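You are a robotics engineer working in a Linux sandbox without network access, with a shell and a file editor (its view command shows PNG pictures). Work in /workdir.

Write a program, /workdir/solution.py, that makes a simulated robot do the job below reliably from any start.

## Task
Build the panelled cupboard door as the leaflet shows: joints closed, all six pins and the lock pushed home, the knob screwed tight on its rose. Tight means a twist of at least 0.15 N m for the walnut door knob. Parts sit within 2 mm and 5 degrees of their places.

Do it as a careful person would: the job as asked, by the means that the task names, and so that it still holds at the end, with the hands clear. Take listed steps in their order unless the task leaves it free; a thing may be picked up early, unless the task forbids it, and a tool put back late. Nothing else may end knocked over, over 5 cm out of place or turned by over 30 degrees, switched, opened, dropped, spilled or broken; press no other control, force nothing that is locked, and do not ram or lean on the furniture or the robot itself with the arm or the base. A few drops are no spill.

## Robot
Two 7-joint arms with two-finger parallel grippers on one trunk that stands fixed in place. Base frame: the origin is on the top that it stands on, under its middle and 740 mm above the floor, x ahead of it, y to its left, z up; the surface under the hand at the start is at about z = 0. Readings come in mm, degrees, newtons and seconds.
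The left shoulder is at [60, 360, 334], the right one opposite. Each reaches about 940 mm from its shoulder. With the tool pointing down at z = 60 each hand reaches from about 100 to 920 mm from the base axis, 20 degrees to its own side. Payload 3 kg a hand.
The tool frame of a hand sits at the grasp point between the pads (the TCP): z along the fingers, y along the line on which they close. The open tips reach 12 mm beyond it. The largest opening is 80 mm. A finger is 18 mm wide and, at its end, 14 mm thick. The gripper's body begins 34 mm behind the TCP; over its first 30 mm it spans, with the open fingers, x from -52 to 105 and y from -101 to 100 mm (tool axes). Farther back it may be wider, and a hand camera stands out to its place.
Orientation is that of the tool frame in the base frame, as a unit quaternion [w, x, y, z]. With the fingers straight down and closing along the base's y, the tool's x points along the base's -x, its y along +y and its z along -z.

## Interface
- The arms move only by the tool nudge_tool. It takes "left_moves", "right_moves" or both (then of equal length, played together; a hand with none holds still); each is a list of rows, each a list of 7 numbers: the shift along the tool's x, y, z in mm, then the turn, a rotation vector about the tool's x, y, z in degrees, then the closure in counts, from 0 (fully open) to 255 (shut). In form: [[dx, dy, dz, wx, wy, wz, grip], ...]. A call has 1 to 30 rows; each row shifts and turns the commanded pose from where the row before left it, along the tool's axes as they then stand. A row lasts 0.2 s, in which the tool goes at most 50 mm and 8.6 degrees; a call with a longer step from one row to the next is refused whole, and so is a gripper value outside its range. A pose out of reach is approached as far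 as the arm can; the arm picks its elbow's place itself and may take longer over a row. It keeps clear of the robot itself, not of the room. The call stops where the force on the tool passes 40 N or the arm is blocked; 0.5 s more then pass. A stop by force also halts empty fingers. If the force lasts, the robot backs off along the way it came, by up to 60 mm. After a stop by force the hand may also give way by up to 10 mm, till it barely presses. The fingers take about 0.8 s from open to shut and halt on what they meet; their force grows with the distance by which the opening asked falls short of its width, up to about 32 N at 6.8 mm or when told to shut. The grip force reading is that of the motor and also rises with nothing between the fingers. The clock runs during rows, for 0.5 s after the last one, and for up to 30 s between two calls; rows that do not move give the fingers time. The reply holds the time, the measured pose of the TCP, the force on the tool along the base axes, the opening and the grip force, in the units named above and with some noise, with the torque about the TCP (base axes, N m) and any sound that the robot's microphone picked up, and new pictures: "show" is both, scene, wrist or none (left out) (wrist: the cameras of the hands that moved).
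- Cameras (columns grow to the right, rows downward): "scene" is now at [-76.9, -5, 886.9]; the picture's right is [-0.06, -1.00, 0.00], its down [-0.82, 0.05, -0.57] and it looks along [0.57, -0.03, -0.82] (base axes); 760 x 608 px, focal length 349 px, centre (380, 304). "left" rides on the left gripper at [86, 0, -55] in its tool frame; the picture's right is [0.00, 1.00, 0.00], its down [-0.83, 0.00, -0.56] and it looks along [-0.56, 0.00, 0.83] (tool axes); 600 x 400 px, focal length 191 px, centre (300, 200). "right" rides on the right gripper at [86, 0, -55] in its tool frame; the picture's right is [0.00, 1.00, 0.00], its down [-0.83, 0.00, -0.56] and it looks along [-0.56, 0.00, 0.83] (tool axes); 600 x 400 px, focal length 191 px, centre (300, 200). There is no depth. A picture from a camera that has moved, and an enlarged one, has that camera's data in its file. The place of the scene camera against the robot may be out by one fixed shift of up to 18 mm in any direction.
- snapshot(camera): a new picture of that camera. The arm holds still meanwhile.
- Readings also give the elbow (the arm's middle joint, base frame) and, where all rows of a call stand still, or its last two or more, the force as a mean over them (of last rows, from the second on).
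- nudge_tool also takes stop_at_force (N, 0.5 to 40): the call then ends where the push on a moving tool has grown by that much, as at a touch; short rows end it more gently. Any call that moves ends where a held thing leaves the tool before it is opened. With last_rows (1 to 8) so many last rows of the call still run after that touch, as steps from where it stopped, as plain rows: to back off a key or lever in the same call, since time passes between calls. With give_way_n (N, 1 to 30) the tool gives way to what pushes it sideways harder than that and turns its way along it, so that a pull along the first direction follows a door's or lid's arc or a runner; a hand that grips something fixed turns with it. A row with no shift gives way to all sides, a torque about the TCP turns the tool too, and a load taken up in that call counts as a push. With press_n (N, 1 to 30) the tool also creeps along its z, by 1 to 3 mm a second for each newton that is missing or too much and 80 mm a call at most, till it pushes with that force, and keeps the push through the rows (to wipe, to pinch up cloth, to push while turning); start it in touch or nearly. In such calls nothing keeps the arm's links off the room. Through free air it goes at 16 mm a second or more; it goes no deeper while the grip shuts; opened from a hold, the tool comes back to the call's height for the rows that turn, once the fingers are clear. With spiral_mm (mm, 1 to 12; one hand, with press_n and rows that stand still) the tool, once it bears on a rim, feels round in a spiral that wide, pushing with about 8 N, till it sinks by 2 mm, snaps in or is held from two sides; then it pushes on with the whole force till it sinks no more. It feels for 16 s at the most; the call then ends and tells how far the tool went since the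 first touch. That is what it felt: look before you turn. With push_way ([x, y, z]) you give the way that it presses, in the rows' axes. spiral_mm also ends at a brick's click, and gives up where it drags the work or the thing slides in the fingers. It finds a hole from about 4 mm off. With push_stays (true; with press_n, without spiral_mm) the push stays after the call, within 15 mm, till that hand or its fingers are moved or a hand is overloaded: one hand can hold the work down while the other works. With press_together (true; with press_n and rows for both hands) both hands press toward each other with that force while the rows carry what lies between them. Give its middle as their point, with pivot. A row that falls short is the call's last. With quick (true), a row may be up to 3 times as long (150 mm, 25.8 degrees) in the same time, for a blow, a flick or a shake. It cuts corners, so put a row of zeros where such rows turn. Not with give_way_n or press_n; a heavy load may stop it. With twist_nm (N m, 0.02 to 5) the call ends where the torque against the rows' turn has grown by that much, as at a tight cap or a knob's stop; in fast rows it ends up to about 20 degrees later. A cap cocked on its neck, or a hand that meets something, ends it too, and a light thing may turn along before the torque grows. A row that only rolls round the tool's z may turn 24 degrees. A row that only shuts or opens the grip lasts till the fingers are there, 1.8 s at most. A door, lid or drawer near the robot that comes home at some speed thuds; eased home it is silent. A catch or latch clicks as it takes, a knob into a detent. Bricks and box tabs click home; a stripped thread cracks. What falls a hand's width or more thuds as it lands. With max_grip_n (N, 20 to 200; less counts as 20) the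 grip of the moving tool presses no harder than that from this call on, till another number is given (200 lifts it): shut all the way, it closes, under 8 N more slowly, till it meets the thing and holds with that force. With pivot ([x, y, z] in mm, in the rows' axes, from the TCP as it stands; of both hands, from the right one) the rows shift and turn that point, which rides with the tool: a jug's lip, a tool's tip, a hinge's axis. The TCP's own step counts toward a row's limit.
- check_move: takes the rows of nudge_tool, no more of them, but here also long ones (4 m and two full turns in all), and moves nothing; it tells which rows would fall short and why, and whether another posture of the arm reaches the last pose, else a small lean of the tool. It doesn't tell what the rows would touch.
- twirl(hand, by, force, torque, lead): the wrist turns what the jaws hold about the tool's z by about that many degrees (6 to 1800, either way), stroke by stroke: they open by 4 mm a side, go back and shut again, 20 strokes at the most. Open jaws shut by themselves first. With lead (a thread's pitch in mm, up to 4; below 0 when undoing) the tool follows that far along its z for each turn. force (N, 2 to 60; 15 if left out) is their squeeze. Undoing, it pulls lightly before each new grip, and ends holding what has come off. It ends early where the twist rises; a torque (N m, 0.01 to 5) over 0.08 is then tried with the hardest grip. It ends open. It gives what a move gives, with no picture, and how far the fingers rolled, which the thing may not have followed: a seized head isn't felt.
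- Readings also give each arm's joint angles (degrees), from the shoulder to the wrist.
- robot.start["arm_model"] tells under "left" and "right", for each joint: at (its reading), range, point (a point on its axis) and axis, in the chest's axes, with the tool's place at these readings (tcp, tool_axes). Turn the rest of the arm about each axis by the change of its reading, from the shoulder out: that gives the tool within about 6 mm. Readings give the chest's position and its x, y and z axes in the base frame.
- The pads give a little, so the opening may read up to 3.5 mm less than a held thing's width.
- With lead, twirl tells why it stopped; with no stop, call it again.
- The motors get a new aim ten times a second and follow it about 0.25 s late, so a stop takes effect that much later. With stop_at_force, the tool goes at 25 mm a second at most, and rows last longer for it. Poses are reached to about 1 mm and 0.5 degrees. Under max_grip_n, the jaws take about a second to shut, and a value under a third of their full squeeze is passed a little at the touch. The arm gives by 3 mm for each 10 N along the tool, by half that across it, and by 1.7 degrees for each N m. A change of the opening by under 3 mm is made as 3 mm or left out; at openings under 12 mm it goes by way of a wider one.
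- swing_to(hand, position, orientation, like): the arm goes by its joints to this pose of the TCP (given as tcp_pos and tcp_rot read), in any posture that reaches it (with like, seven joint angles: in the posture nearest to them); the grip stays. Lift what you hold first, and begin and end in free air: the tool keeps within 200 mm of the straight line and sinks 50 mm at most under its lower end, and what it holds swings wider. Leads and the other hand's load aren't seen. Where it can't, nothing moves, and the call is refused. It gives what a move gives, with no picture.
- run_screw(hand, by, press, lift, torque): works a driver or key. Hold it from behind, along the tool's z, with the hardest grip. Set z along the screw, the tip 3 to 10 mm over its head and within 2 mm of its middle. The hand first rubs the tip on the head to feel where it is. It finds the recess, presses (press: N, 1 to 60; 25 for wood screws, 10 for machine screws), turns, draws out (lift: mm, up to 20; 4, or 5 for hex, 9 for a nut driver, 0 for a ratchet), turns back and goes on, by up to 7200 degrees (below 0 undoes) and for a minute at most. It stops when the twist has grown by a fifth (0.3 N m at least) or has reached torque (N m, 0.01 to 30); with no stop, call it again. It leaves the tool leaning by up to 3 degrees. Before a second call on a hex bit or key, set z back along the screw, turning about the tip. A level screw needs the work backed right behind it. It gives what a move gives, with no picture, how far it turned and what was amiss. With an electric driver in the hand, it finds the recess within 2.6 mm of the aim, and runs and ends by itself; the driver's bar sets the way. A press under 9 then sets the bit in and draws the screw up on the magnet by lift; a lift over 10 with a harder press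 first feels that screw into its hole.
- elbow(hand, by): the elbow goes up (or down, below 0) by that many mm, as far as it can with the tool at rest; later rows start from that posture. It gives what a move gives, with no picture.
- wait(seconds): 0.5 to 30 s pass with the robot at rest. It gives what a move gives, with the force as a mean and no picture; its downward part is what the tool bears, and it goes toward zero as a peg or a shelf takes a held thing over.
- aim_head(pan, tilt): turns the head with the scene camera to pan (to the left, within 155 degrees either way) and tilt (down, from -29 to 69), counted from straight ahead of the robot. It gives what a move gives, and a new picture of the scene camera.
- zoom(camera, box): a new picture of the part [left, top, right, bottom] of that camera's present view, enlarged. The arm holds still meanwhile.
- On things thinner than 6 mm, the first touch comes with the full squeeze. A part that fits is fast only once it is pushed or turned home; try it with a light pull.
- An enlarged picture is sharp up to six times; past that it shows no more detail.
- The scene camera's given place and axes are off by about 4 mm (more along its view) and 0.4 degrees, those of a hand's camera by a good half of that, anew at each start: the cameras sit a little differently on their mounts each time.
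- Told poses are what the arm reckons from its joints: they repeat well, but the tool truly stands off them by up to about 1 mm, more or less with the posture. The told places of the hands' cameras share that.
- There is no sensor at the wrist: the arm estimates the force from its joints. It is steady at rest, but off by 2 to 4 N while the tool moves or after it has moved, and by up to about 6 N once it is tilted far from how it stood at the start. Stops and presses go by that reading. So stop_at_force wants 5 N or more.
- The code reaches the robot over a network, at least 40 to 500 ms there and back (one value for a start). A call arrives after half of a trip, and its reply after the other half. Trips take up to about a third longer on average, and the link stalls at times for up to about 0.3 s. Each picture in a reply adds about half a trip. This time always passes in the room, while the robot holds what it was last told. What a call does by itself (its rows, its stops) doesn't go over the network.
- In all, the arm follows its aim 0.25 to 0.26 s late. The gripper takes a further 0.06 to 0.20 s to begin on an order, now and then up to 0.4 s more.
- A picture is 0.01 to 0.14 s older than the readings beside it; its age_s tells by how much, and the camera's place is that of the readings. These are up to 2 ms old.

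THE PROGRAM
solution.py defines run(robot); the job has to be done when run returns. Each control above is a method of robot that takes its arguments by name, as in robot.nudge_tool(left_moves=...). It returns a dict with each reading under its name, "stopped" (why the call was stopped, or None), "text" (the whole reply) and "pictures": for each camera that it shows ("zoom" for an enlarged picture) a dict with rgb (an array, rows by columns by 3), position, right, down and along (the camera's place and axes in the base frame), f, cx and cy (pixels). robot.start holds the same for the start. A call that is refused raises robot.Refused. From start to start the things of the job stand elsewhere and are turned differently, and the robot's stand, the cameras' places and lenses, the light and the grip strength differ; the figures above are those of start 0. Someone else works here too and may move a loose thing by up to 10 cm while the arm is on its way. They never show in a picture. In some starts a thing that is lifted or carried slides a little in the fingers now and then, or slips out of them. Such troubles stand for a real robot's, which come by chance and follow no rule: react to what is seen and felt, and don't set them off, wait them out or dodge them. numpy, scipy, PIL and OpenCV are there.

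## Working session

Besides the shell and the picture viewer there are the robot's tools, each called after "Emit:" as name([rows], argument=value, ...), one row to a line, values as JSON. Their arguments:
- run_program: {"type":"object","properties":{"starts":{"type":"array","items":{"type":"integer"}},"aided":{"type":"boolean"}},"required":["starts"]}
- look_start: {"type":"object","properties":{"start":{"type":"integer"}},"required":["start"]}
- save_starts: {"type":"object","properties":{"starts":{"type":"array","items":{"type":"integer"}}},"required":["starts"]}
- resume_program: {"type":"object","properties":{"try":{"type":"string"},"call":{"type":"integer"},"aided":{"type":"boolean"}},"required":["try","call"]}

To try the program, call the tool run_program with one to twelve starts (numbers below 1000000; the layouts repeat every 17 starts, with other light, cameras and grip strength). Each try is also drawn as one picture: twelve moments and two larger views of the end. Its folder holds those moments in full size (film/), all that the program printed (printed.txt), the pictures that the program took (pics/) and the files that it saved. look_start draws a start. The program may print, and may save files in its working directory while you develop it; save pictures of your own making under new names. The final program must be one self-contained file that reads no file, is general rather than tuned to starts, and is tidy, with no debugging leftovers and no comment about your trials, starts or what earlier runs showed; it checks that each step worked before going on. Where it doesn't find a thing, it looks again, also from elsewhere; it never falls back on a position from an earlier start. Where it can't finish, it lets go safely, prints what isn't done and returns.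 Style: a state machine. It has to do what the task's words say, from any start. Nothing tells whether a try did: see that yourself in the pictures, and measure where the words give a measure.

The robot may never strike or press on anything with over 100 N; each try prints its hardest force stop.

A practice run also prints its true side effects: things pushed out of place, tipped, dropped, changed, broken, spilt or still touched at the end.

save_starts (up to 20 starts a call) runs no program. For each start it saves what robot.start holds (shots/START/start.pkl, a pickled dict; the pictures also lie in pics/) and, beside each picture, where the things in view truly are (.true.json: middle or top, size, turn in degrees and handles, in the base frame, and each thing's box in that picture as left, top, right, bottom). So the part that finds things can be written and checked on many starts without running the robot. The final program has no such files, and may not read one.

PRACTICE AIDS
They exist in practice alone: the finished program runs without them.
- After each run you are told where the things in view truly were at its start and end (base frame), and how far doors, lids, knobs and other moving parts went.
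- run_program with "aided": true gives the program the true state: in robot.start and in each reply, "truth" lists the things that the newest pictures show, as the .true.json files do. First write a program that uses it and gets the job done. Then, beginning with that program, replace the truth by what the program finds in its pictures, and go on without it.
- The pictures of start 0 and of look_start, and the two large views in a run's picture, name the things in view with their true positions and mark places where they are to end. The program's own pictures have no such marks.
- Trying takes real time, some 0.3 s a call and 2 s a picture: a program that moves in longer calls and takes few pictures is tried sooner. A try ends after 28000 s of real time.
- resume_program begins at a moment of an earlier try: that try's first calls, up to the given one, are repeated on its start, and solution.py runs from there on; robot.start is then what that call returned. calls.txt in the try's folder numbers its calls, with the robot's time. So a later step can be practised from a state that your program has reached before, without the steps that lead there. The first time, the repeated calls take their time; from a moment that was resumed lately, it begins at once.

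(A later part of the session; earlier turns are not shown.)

View /workdir/tmp/a.png

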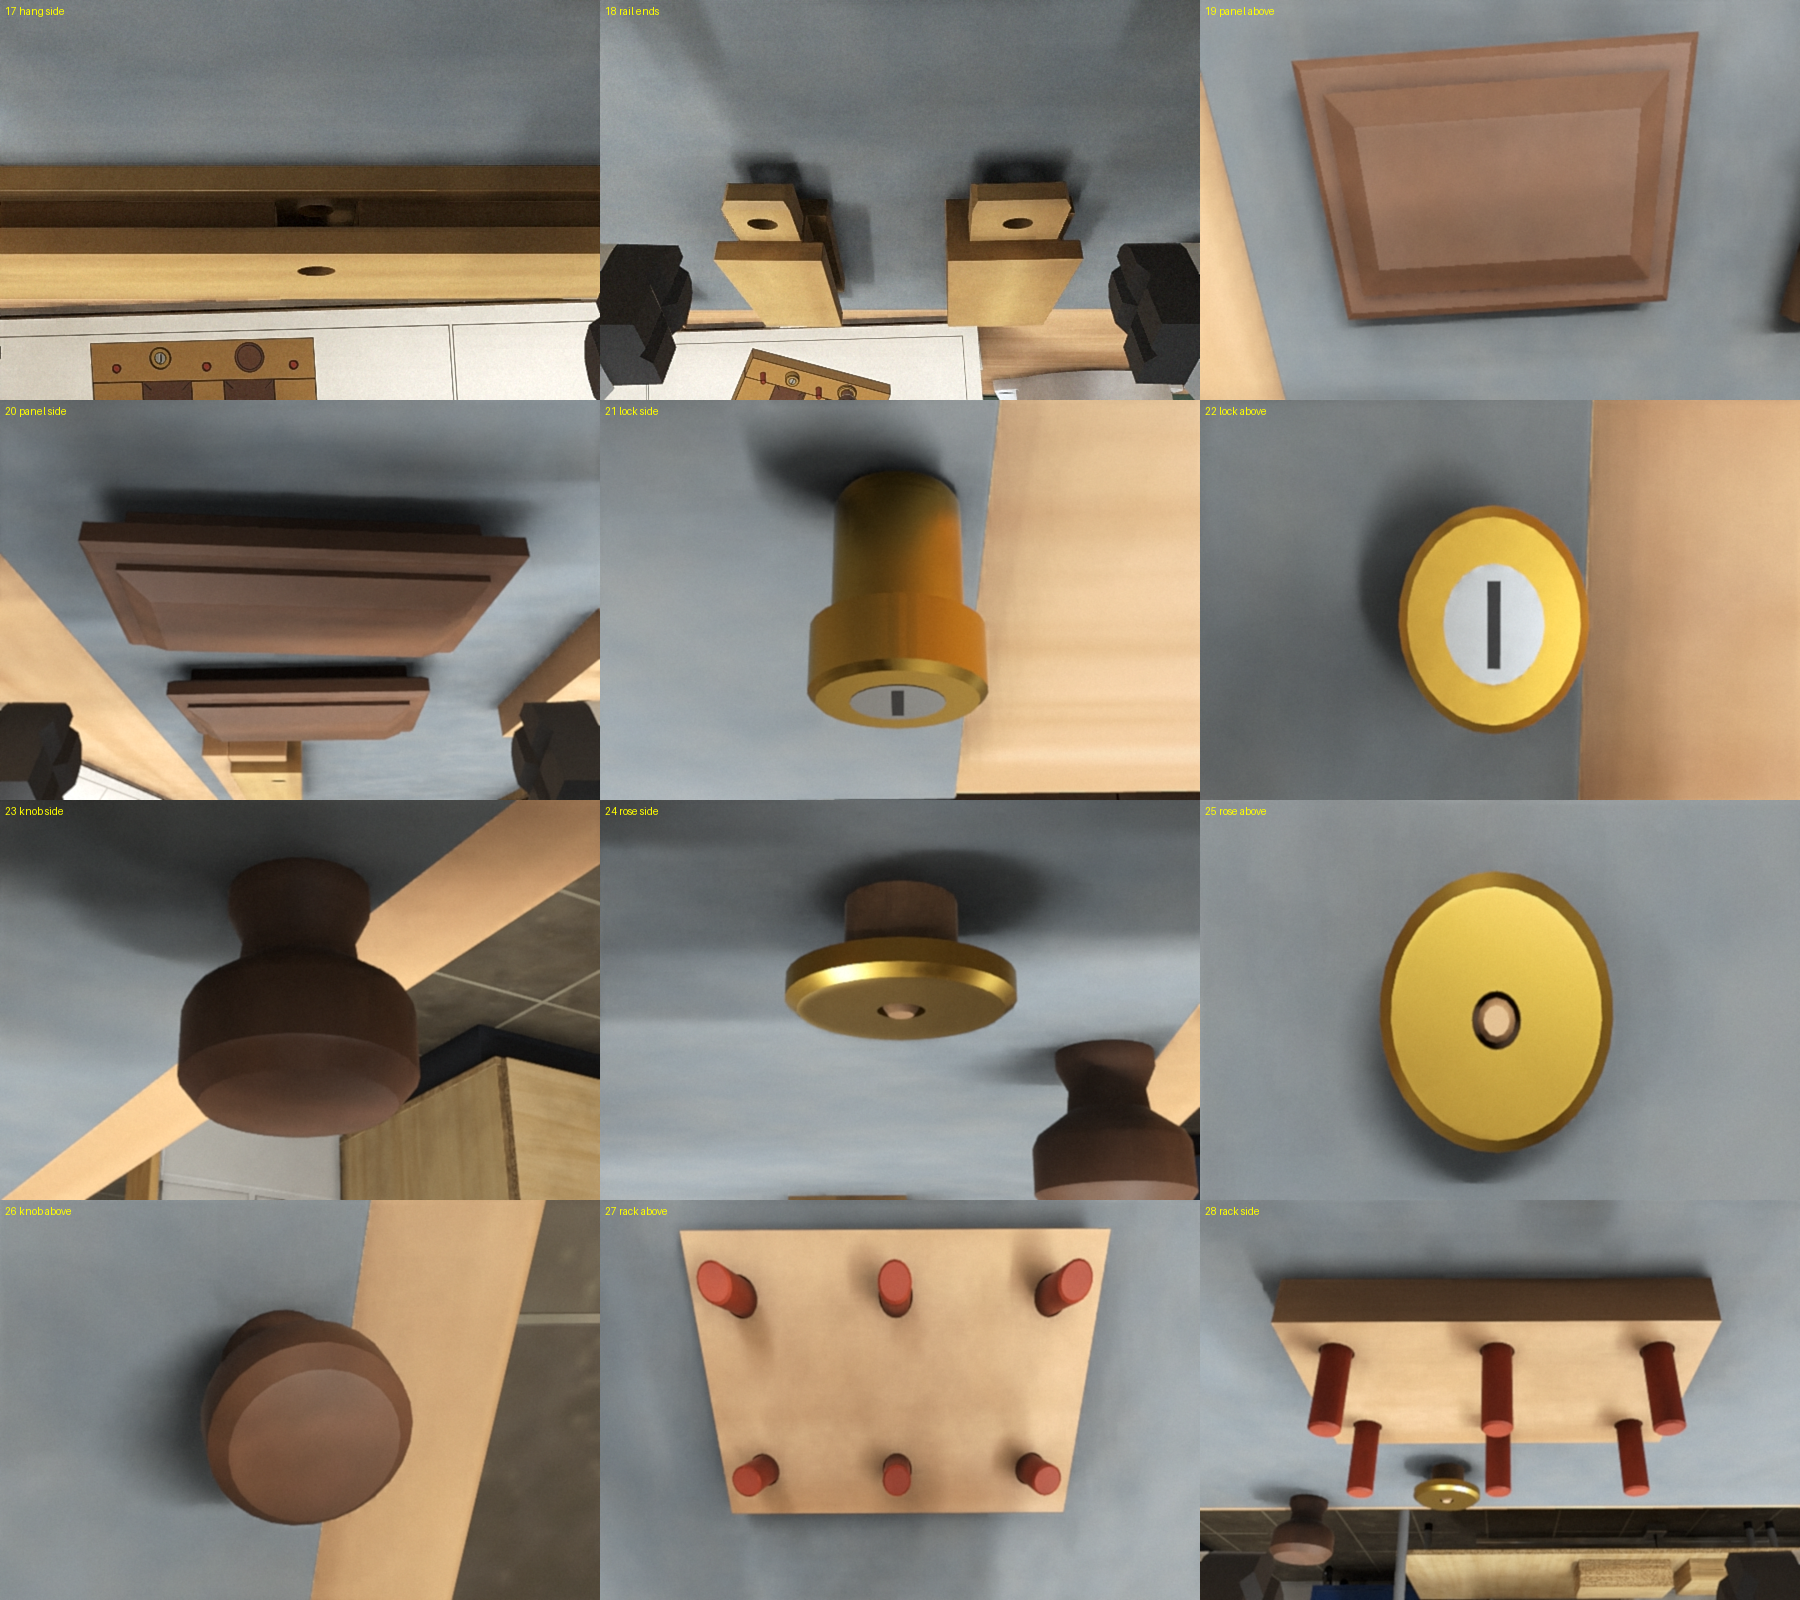

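View /workdir/tmp/b.png

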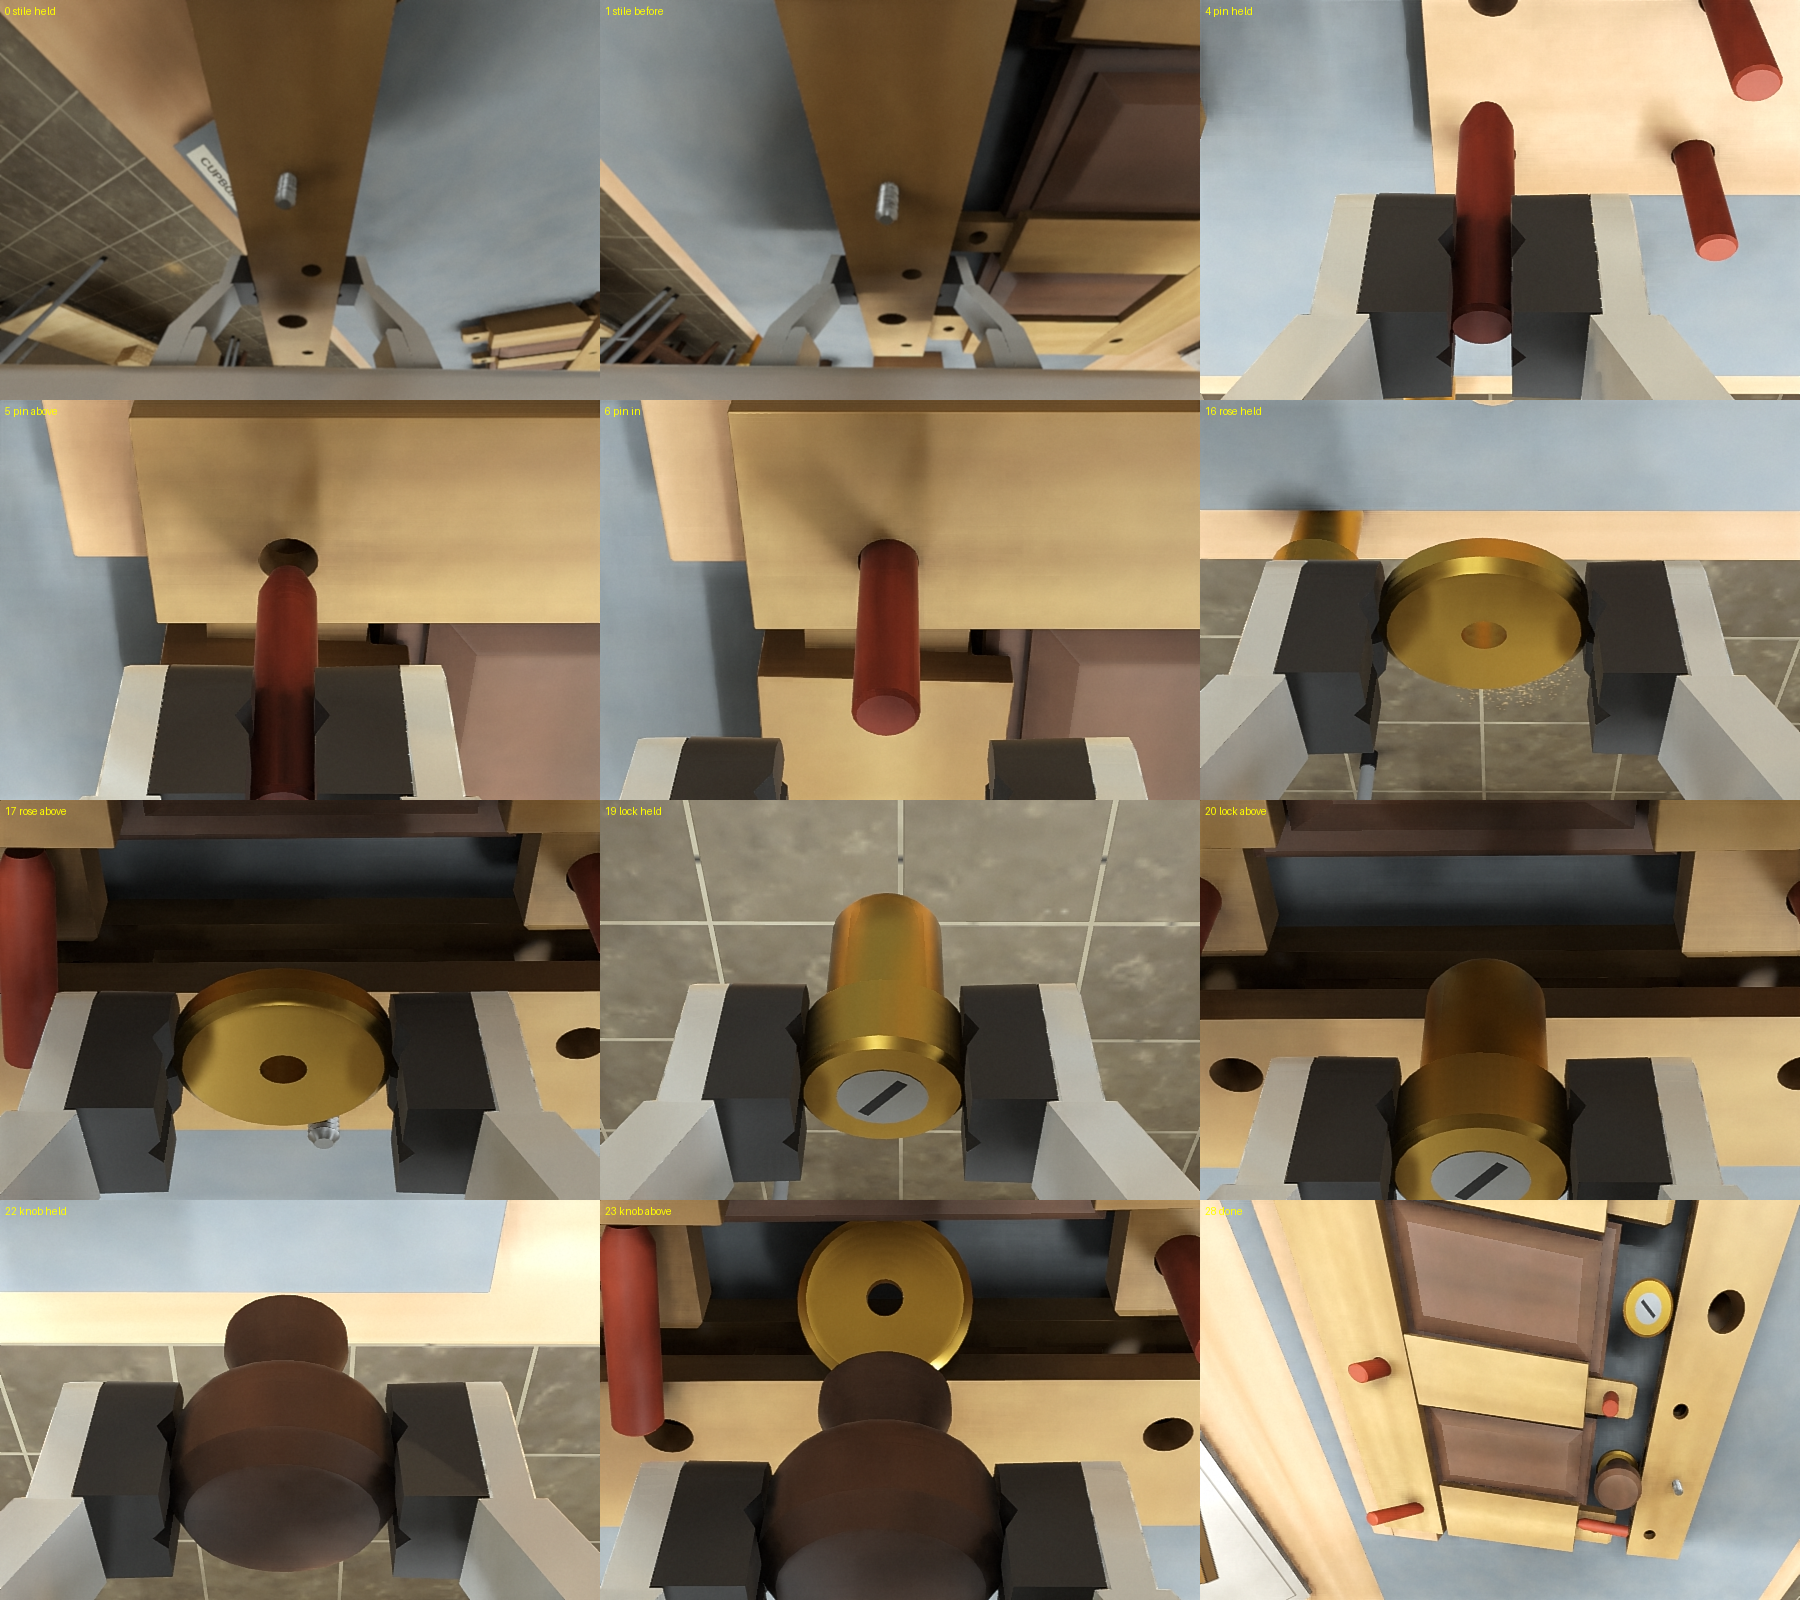

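```bash
cd /workdir && cat runs/008_start0/printed.txt | cut -c1-260 | tail -32; python3 -c "
import pickle
s=pickle.load(open('shots/0/start.pkl','rb'))
print(s.keys())
for j in s['arm_model']['right']['joints'] if 'joints' in s['arm_model']['right'] else s['arm_model']['right'].items(): print(j)
print(s['pictures']['scene'].keys())
"
```

```text
right_ft_torque: [-0.15, 0.14, 0.01]
right_gripper_width: 79.6
right_gripper_force: 0.1
right_joint angles: [14.6, 0.0, -2.0, 131.4, -0.6, 48.4, -77.2]
right_elbow: [140.0, -342.0, 650.0]
chest position: [0.2, 0.1, 334.0]
chest axes: [[1.0, 0.0, 0.0], [0.0, 1.0, 0.0], [0.0, 0.0, 1.0]]
head pan, tilt: [-3.5, 54.9]
stops so far: 2, the hardest at 40 N
fingers rolled: 0.0
strokes: 0
stopped: the jaws are shut, and hold nothing
twirl        l [567.3, -3.0, 54.9] cmd [567.2  -3.   54.9] F [0.0, -1.2, 2.4] T [0.09, 0.01, -0.05] w 0.0 4.0 fingers rolled: 0.0 | strokes: 0 | stopped: the jaws are shut, and hold nothing
99.0, 255.9, 530.9]
right_tcp_pos: [561.5, -248.8, 251.5]
right_tcp_rot: [0.001, 0.708, -0.706, 0.004]
right_ft_force: [0.4, 0.9, -0.6]
right_mean force: [0.34, 0.81, -0.62]
right_ft_torque: [-0.15, 0.15, 0.0]
right_gripper_width: 79.6
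right_gripper_force: 0.1
right_joint angles: [14.6, 0.0, -2.0, 131.4, -0.6, 48.4, -77.2]
right_elbow: [140.0, -342.0, 650.0]
chest position: [0.2, 0.1, 334.0]
chest axes: [[1.0, 0.0, 0.0], [0.0, 1.0, 0.0], [0.0, 0.0, 1.0]]
head pan, tilt: [-3.5, 54.9]
stops so far: 2, the hardest at 40 N
fingers rolled: 0.0
strokes: 0
stopped: the jaws are shut, and hold nothing
go           l [568.0, -3.1, 134.9] cmd [567.3  -3.  134.9] F [0.7, -0.5, 0.1] T [-0.02, 0.2, 0.09] w 44.9 0.0 
go           l [500.5, 329.6, 251.3] cmd [500. 330. 250.] F [-1.4, -0.4, 1.3] T [-0.01, -0.11, 0.02] w 44.9 0.0 
dict_keys(['stopped', 'text', 'clock', 'left_tcp_pos', 'left_tcp_rot', 'left_ft_force', 'left_ft_torque', 'left_gripper_width', 'left_gripper_force', 'left_joint angles', 'left_elbow', 'right_tcp_pos', 'right_tcp_rot', 'right_ft_force', 'right_ft_torque', 'right_gripper_width', 'right_gripper_force', 'right_joint angles', 'right_elbow', 'chest position', 'chest axes', 'head pan, tilt', 'pictures', 'arm_model'])
('at', [23.08, 3.93, 4.84, 114.99, -0.38, 61.1, 28.09])
('range', [[-164.0, 164.0], [-99.0, 99.0], [-164.0, 164.0], [6.0, 174.0], [-164.0, 164.0], [-33.0, 179.0], [-209.0, 119.0]])
('point', [[60.0, -360.0, 0.0], [60.0, -360.0, 0.0], [79.9, -351.5, 315.3], [152.6, -313.0, 309.7], [484.6, -136.4, 196.3], [484.6, -136.4, 196.3], [562.2, -94.9, 89.2]])
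('axis', [[0.0, 0.0, 1.0], [-0.392, 0.9199, 0.0], [0.063, 0.0269, 0.9977], [-0.4681, 0.8837, 0.0058], [0.7723, 0.4122, -0.4834], [-0.4709, 0.8822, -0.0001], [-0.0002, -0.0001, -1.0]])
('slides', [False, False, False, False, False, False, False])
('tcp', [562.2, -95.0, -10.8])
('tool_axes', [[-1.0, 0.0, 0.0002], [0.0, 1.0, -0.0001], [-0.0002, -0.0001, -1.0]])
dict_keys(['position', 'right', 'down', 'along', 'f', 'cx', 'cy', 'age_s', 'rgb'])
```

View /workdir/tmp/all.png

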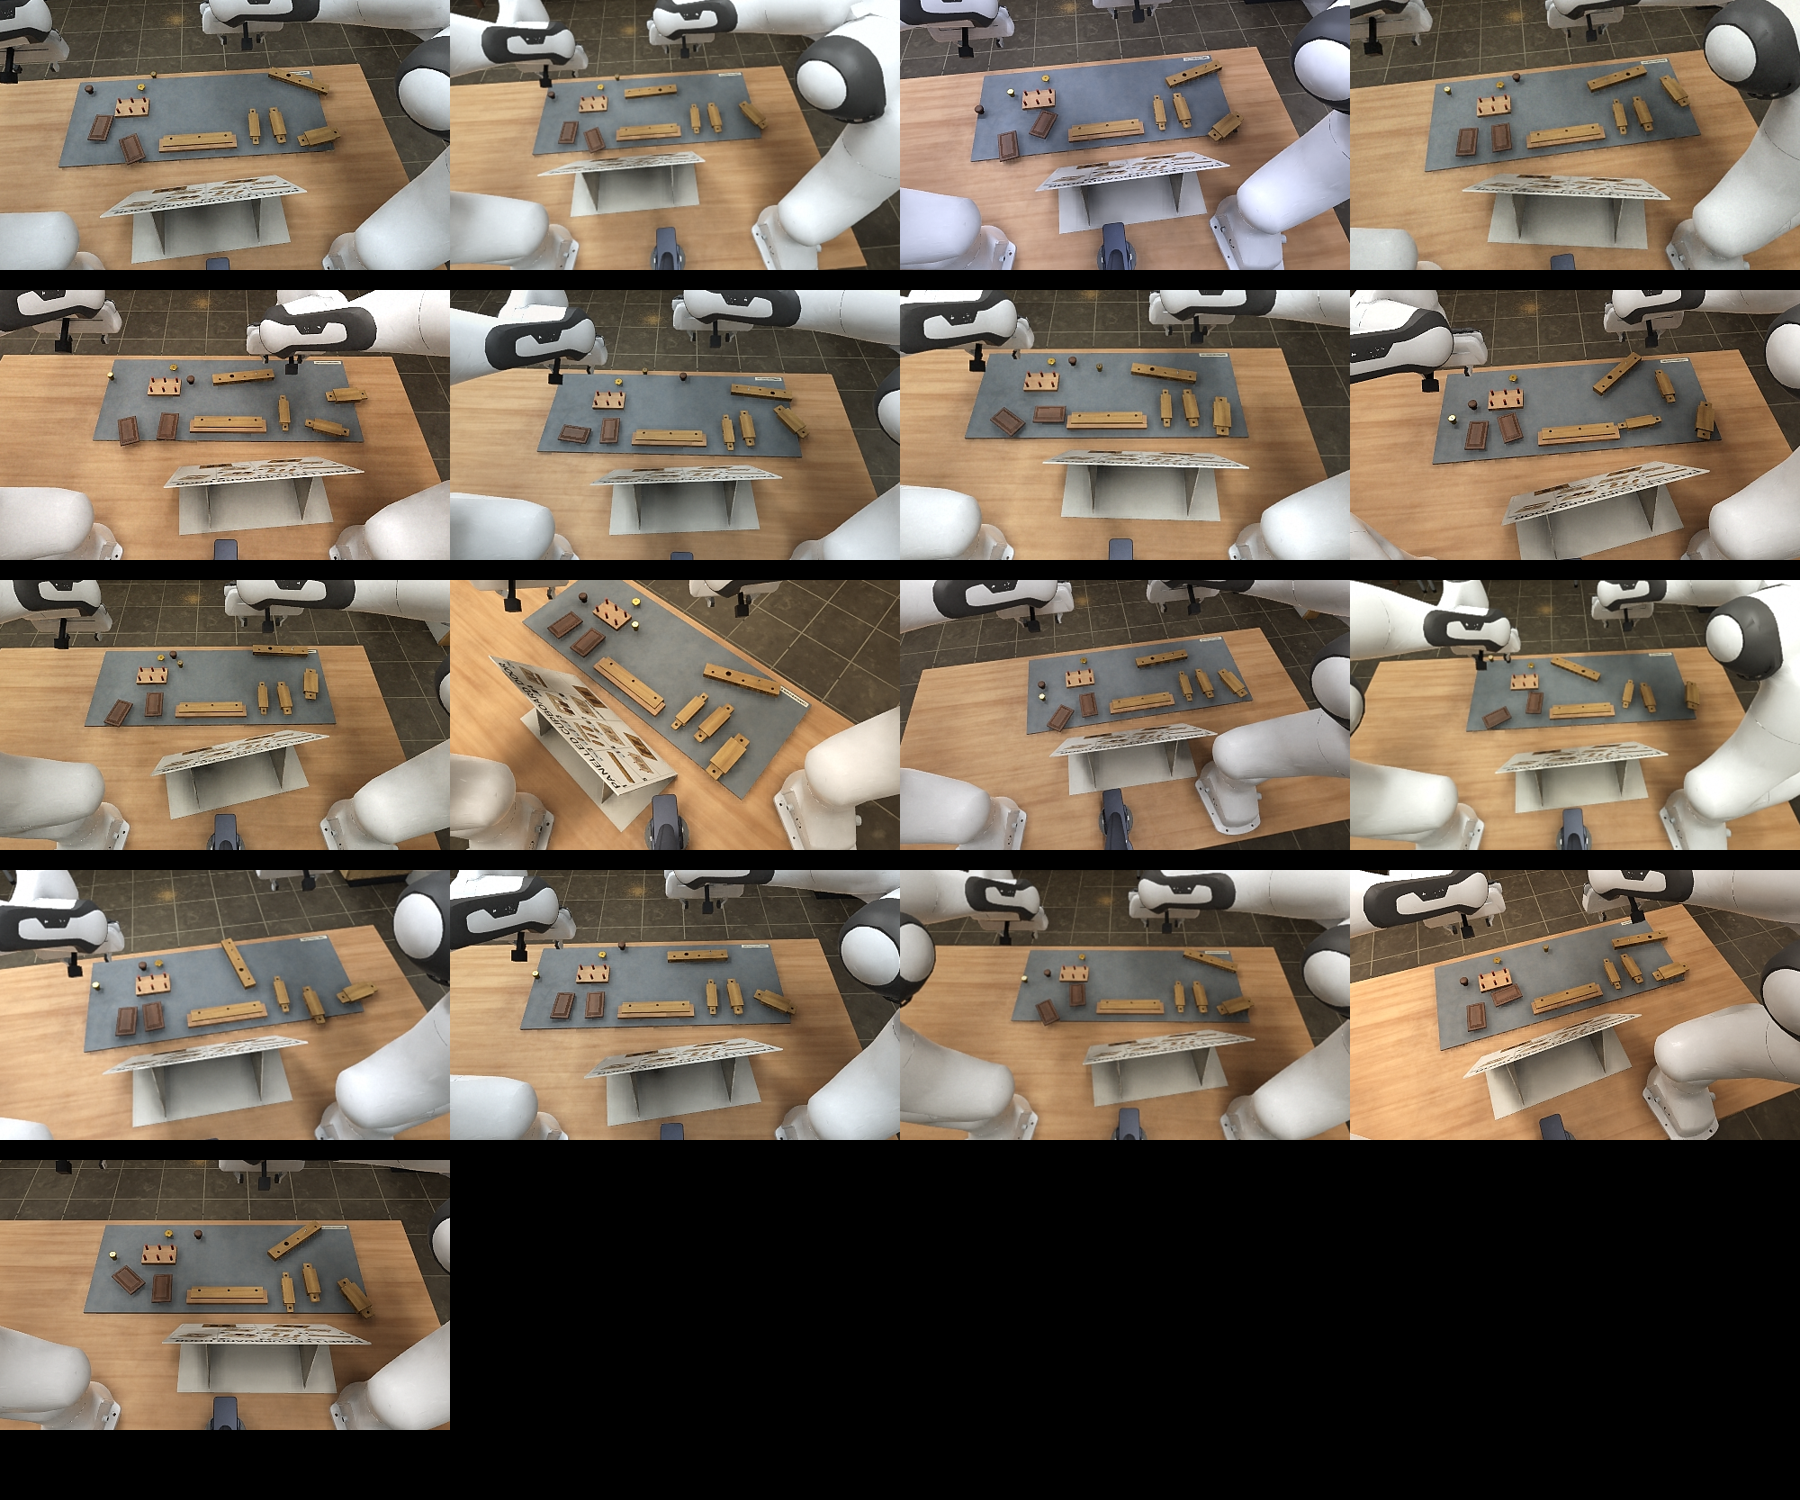

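```bash
mkdir -p /workdir/dev/p && cd /workdir && cat > dev/p/head.py <<'EOF'
import numpy as np, pickle, time
from scipy.spatial.transform import Rotation

UP = np.array([0.0, 0.0, 1.0])
DOWN = np.diag([-1.0, 1.0, -1.0])
def turn(vector): return Rotation.from_rotvec(np.asarray(vector, float), degrees=True).as_matrix()
def turn_of(rot): return Rotation.from_matrix(rot).as_rotvec(degrees=True)
def wrap(a, low=-180.0): return (a - low) % 360.0 + low
class Pose:
    def __init__(self, pos=(0, 0, 0), rot=None):
        self.pos = np.array(pos, float); self.rot = np.eye(3) if rot is None else rot
    def __matmul__(self, o):
        if isinstance(o, Pose): return Pose(self.pos + self.rot @ o.pos, self.rot @ o.rot)
        return self.pos + np.asarray(o, float) @ self.rot.T
    @property
    def inv(self): return Pose(-self.rot.T @ self.pos, self.rot.T)
    def moved(self, d): return Pose(self.pos + d, self.rot)
    def at_height(self, z): return Pose([*self.pos[:2], z], self.rot)
    @property
    def yaw(self): return np.degrees(np.arctan2(self.rot[1,0]-self.rot[0,1], self.rot[0,0]+self.rot[1,1]))
def flat(x, y, z=0.0, yaw=0.0): return Pose([x, y, z], turn(UP * yaw))
def tool(x, y, z, yaw=0.0, tilt=0.0): return Pose([x, y, z], turn(UP * yaw) @ turn([0, -tilt, 0]) @ DOWN)
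MOUNT = Pose([86, 0, -55], np.array([[0, 1, 0], [-.827, 0, -.563], [-.563, 0, .827]]).T)
PICS=[]
class Arm:
    def __init__(s, robot, side):
        s.robot, s.side, s.reply, s.count = robot, side, robot.start, 0
        s.shoulder = np.array([60.0, 360.0 if side == 'left' else -360.0])
        s.low = -225.0 if side == 'left' else -135.0
        s.aim = s.pose
    def read(s, n): return s.reply[f'{s.side}_{n}']
    @property
    def pose(s):
        w, x, y, z = s.read('tcp_rot'); return Pose(s.read('tcp_pos'), Rotation.from_quat([x, y, z, w]).as_matrix())
    def bearing(s, pose):
        d = pose.pos[:2] - s.shoulder; return np.degrees(np.arctan2(d[1], d[0]))
    def split(s, pose):
        rot = pose.rot @ DOWN
        yaw = Pose(rot=rot).yaw
        lean = turn_of(rot @ turn(-UP * yaw))
        b = s.bearing(pose)
        return b + wrap(yaw - b, s.low), lean
    def margin(s, pose):
        return 180 - abs(s.split(pose)[0] - s.bearing(pose) - s.low - 180) - 16
    def rows(s, a, b, step):
        (ya, la), (yb, lb) = s.split(a), s.split(b)
        n = int(max(1, np.ceil(np.linalg.norm(b.pos - a.pos) / step), np.ceil((abs(yb - ya) + np.linalg.norm(lb - la)) / 8)))
        out, last = [], a
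        for t in np.arange(1, n + 1) / n:
            now = Pose(a.pos + t * (b.pos - a.pos), turn(la + t * (lb - la)) @ turn(UP * (ya + t * (yb - ya))) @ DOWN)
            d = last.inv @ now
            out.append([*map(float, d.pos), *map(float, turn_of(d.rot)), s.count]); last = now
        return out
    def log(s, tag):
        r=s.reply;h=s.side
        extra=[l for l in r['text'].split('\n') if not l.startswith(('stops so','left_','right_','clock','chest','head','left joints','right joints'))]
        e=s.pose.pos-s.aim.pos
        print(f"{tag:10s}",h[0],r[h+'_tcp_pos'],'e',np.round(e,1),'a',np.round(turn_of(s.pose.rot@s.aim.rot.T),1),'F',r[h+'_ft_force'],'T',r[h+'_ft_torque'],'w',r[h+'_gripper_width'],r[h+'_gripper_force'],'q',np.round(r[h+'_joint angles']).astype(int),' | '.join(extra)[:300])
    def send(s, rows, **k): s.reply = s.robot.nudge_tool(**{s.side + '_moves': rows}, **k)
    def move(s, goal, step=40, tag='move', **k):
        start = s.aim; rows = s.rows(start, goal, step)
        for i in range(0, len(rows), 30):
            s.send(rows[i:i+30], **k)
            if s.reply['stopped']: break
        stop = s.reply['stopped']; s.aim = goal
        if stop and "row's line" in stop:
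            d = goal.pos - start.pos; d /= np.linalg.norm(d)
            s.aim = Pose(start.pos + d * ((s.pose.pos - start.pos) @ d), goal.rot)
        elif stop: s.aim = s.pose
        s.log(tag); return stop
    def by(s, d, **k): return s.move(s.aim.moved(np.array(d, float)), **k)
    def grip(s, w, **k):
        s.count = int(np.clip(round(255 * (1 - w / 80)), 0, 255)); s.send([[0] * 6 + [s.count]], **k); s.log('grip')
    def rest(s, n=2, tag='rest', **k):
        s.send([[0] * 6 + [s.count]] * n, **k); s.log(tag)
    def travel(s, goal, z, step=40):
        if s.aim.pos[2] < z - 1: s.move(s.aim.at_height(z), step, 'up')
        s.move(goal.at_height(max(z, goal.pos[2])), step, 'over')
        if goal.pos[2] < z - 1: s.move(goal, step, 'down')
    def zoom(s, P, size, name):
        d = (s.pose @ MOUNT).inv @ np.array(P, float)
        u, v = 300 + 190.6 * d[0] / d[2], 200 + 190.6 * d[1] / d[2]
        w = np.clip(190.6 * size / d[2], 100, 600); h = w * 2 / 3
        l, t = np.clip(u - w / 2, 0, 600 - w), np.clip(v - h / 2, 0, 400 - h)
        r = s.robot.zoom(camera=s.side, box=[int(l), int(t), int(l + w), int(t + h)])
        PICS.append(dict(name=name, hand=s.side, pic=r['pictures']['zoom'], pose=(s.pose.pos, s.pose.rot), w=s.read('gripper_width'), truth=r.get('truth')))
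        pickle.dump(PICS, open('pics.pkl', 'wb'))
        return r
EOF
cat > dev/p/probe1.py <<'EOF'
def things(r):
    t=r['truth']; return t['things'] if isinstance(t,dict) else t
def find(r,name,near):
    c=[t for t in things(r) if name in t['name']]
    return min(c,key=lambda t:np.linalg.norm(np.array(t['centre'][:2])-np.array(near[:2]))) if c else None
def tp(t): return flat(*t['centre'][:2],t['foot_top_z'][0],t['yaw']-90)
def run(robot):
    t0=time.time()
    A={h:Arm(robot,h) for h in('left','right')}
    PARK={'left':tool(420,480,300),'right':tool(420,-480,300)}
    r=robot.zoom(camera='scene',box=[130,130,630,530])
    T0=things(r)
    b=find(r,'kit board',[0,0]); D=flat(*b['centre'][:2],0,b['yaw']-90)@flat(-111,0)
    for h in A: A[h].move(PARK[h])
    cur=[None]
    def use(h):
        if cur[0] and cur[0]!=h: A[cur[0]].travel(PARK[cur[0]],200)
        cur[0]=h; return A[h]
    def pick(a,name,near,w,grips,goal,z,size=300):
        for k in range(4):
            t=find({'truth':T0},name,near) if k==0 else t
            P=tp(t)
            g=max(grips,key=lambda g:min(a.margin(P@g),a.margin(goal@g)))
            a.grip(min(80,w+10))
            a.travel((P@g).at_height(135),135)
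            a.rest()
            t=find(a.zoom(P@[0,0,20],size,name+' hover'),name,P.pos); P=tp(t); print(t)
            a.move((P@g).moved(UP*25))
            a.move((P@g),15,stop_at_force=8)
            a.grip(0)
            a.move(a.aim.at_height(z),20)
            if a.read('gripper_width')>w-4:
                a.move((goal@g).at_height(z),25,'carry')
                a.rest()
                if a.read('gripper_width')>w-4:
                    a.zoom(a.aim.pos,size if size<200 else 600,name+' held')
                    return g
            print('SLIP',name)
            a.grip(60); a.move(a.aim.at_height(150))
            t=find(a.zoom(a.aim.pos*[1,1,0],2000,name+' lost'),name,a.aim.pos); print(t)
        raise SystemError
    X=D.rot[:,0]
    for i,(name,w,Y) in enumerate((('narrow door',32,-5),('top door',40,-89),('wide door',50,84))):
        a=use('right'); goal=D@flat(94,Y,9)
        g=pick(a,name,[0,0],w,[tool(0,0,15,0),tool(0,0,15,180)],goal,75)
        a.move((goal@g).moved(UP*12),20); a.rest()
        a.move((goal@g).moved(-UP*3),5,'set',stop_at_force=6)
        a.grip(w+8); a.move(goal@g); a.grip(0)
        a.by(-X*40,step=5,tag='slide',stop_at_force=6); a.rest(3)
        if i==0:
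            a.by(X*5,step=2,tag='pull',stop_at_force=6); a.rest(3)
            a.by(-X*10,step=2,tag='slide',stop_at_force=8); a.rest(3)
        a.grip(w+8); a.by(UP*110); a.rest(); print(find(a.zoom(D@[62,Y,29],330,name+' in'),name,[0,0]))
    pans=[t for t in T0 if 'panel' in t['name']]
    for t,Y in zip(pans,(-45,35)):
        a=use('left'); goal=D@flat(158,Y,9)
        gs=[]
        P=tp(t)
        best=max([(f,y) for f in(0,180) for y in(0,180)],key=lambda c:min(a.margin(P@flat(0,0,0,c[0])@tool(15,0,16,c[1])),a.margin(goal@tool(15,0,16,c[1]))))
        goal=goal@flat(0,0,0,-best[0])
        g=pick(a,'panel',t['centre'],59,[flat(0,0,0,best[0])@tool(15,0,16,best[1])],goal,75)
        a.move((goal@g).moved(UP*12),20); a.rest()
        a.move((goal@g).moved(-UP*3),5,'set',stop_at_force=6)
        a.grip(68); a.move(goal@g); a.grip(0)
        a.by(-X*50,step=5,tag='slide',stop_at_force=6); a.rest(3)
        a.grip(68); a.by(UP*30); a.grip(20)
        a.move(D@tool(175,Y,54,best[1])); a.move(D@tool(175,Y,25,best[1]),10,stop_at_force=6)
        a.move(D@tool(112,Y,25,best[1]),5,'push',stop_at_force=6); a.rest(3)
        a.by(X*6); a.by(UP*110); a.rest(); print(find(a.zoom(D@[62,Y,29],330,'panel in'),'panel',D@[62,Y,29]))
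    a=use('right'); goal=D@flat(155,0,9)
    g=pick(a,'closing',[0,0],38,[tool(0,17,15,90),tool(0,17,15,-90)],goal,75,400)
    a.move((goal@g).moved(UP*12),20); a.rest()
    a.move((goal@g).moved(-UP*3),5,'set',stop_at_force=6)
    a.grip(46); a.by(UP*60); a.grip(80)
    a.travel(D@tool(190,0,150,0),150); a.rest()
    print(find(a.zoom(D@[100,0,29],380,'stile set'),'closing',[0,0]))
    a.move(D@tool(190,0,50,0)); a.move(D@tool(190,0,26,0),10,stop_at_force=6)
    a.move(D@tool(146,0,26,0),4,'push',stop_at_force=6); a.rest(3)
    a.by(X*6); a.travel(D@tool(150,0,150,0),150); a.rest()
    print(find(a.zoom(D@[62,0,29],380,'closed'),'closing',[0,0]))
    pins=[t for t in T0 if 'pin' in t['name']]
    holes=[(x,y) for x in(6,118) for y in(-89,-5,84)]
    a=use('left')
    for i,(t,hl) in enumerate(zip(pins,holes)):
        P=flat(*t['centre'][:2],12,D.yaw); goal=D@flat(*hl,12)
        yaw=-180 if hl[0]<50 else -90
        t['yaw']=D.yaw+90
        a.grip(20); a.travel(P@tool(0,0,60,yaw),85); a.rest()
        if i in(0,3): a.zoom(P@[0,0,30],200,'pin hover')
        a.move(P@tool(0,0,34,yaw),10,stop_at_force=8); a.grip(0); a.by(UP*50,step=15)
        g=tool(0,0,34,yaw)
        a.move((goal@g).moved(UP*50),25,'carry'); a.move((goal@g).moved(UP*21),15); a.rest()
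        if a.read('gripper_width')<4: print('SLIP pin',i); a.by(UP*80); a.zoom(a.aim.pos*[1,1,0],2000,'pin lost'); continue
        if i in(0,3): a.zoom(a.aim.pos-UP*15,90,'pin held')
        a.move((goal@g).moved(-UP*5),4,'insert',stop_at_force=8); a.rest(3)
        if i in (0,3):
            a.by(UP*4,step=1,tag='pull',stop_at_force=6); a.rest(3)
            a.by(-UP*20,step=2,tag='insert',stop_at_force=25); a.rest(3)
            a.by(UP*4,step=1,tag='pull'); a.rest(3)
            a.by(-UP*20,step=2,tag='insert',stop_at_force=8); a.rest(3)
        a.grip(20); a.by(UP*30)
    for name,w,gz,gl,hz,yaw in(('rose',28,10,(127,-47,29),16,-180),('lock',21,28,(127,40,12),21,-180),('knob',28,26,(127,-47,33),12,-180)):
        t=find({'truth':T0},name,[0,0]); t['yaw']=D.yaw+90
        goal=D@flat(*gl); g=tool(0,0,gz,yaw)
        for k in range(3):
            P=flat(*t['centre'][:2],t['foot_top_z'][0],D.yaw)
            a.grip(w+10); a.travel((P@g).moved(UP*60),100); a.rest()
            t=find(a.zoom(P@[0,0,15],120,name+' hover'),name,P.pos); print(t)
            P=flat(*t['centre'][:2],t['foot_top_z'][0],D.yaw)
            a.move((P@g).moved(UP*25)); a.move(P@g,10,stop_at_force=8); a.grip(0); a.move(a.aim.at_height(62+gz),15)
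            if a.read('gripper_width')>w-4: break
            print('SLIP',name)
        a.move((goal@g).at_height(62+gz),25,'carry'); a.move((goal@g).moved(UP*hz),10); a.rest()
        a.zoom(a.aim.pos-UP*15,110,name+' held')
        a.move((goal@g).moved(-UP*4),2,'insert',stop_at_force=7); a.rest(3)
        a.zoom(a.aim.pos-UP*15,110,name+' touched')
        if name=='lock':
            a.by(-UP*30,step=2,tag='insert',stop_at_force=15); a.rest(3)
            a.by(-UP*30,step=2,tag='insert',stop_at_force=28); a.rest(3)
            a.by(UP*4,step=1,tag='pull'); a.rest(3)
            a.by(-UP*20,step=2,tag='insert',stop_at_force=15); a.rest(3)
        if name=='knob':
            for k in range(6):
                a.reply=robot.twirl(hand=a.side,by=1800,force=15,torque=0.25,lead=0.8); a.log('twirl'); a.aim=a.pose
                a.zoom(a.aim.pos-UP*15,110,name+' twirled')
                if 'twist' in a.reply['text']: break
        a.grip(w+10); a.move(a.aim.at_height(100)); a.rest(); print(find(a.zoom(goal@[0,0,10],130,name+' in'),name,[0,0]))
    a.travel(D@tool(150,0,170,0),150); a.rest(); a.zoom(D@[62,0,29],380,'done')
    a.reply=robot.elbow(hand='left',by=200); a.log('elbow')
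    a.travel(PARK['left'],200)
    print('time',time.time()-t0)
    for i in range(30): print('.')
EOF
cat dev/p/head.py dev/p/probe1.py > solution.py
```

```text
(no output)
```

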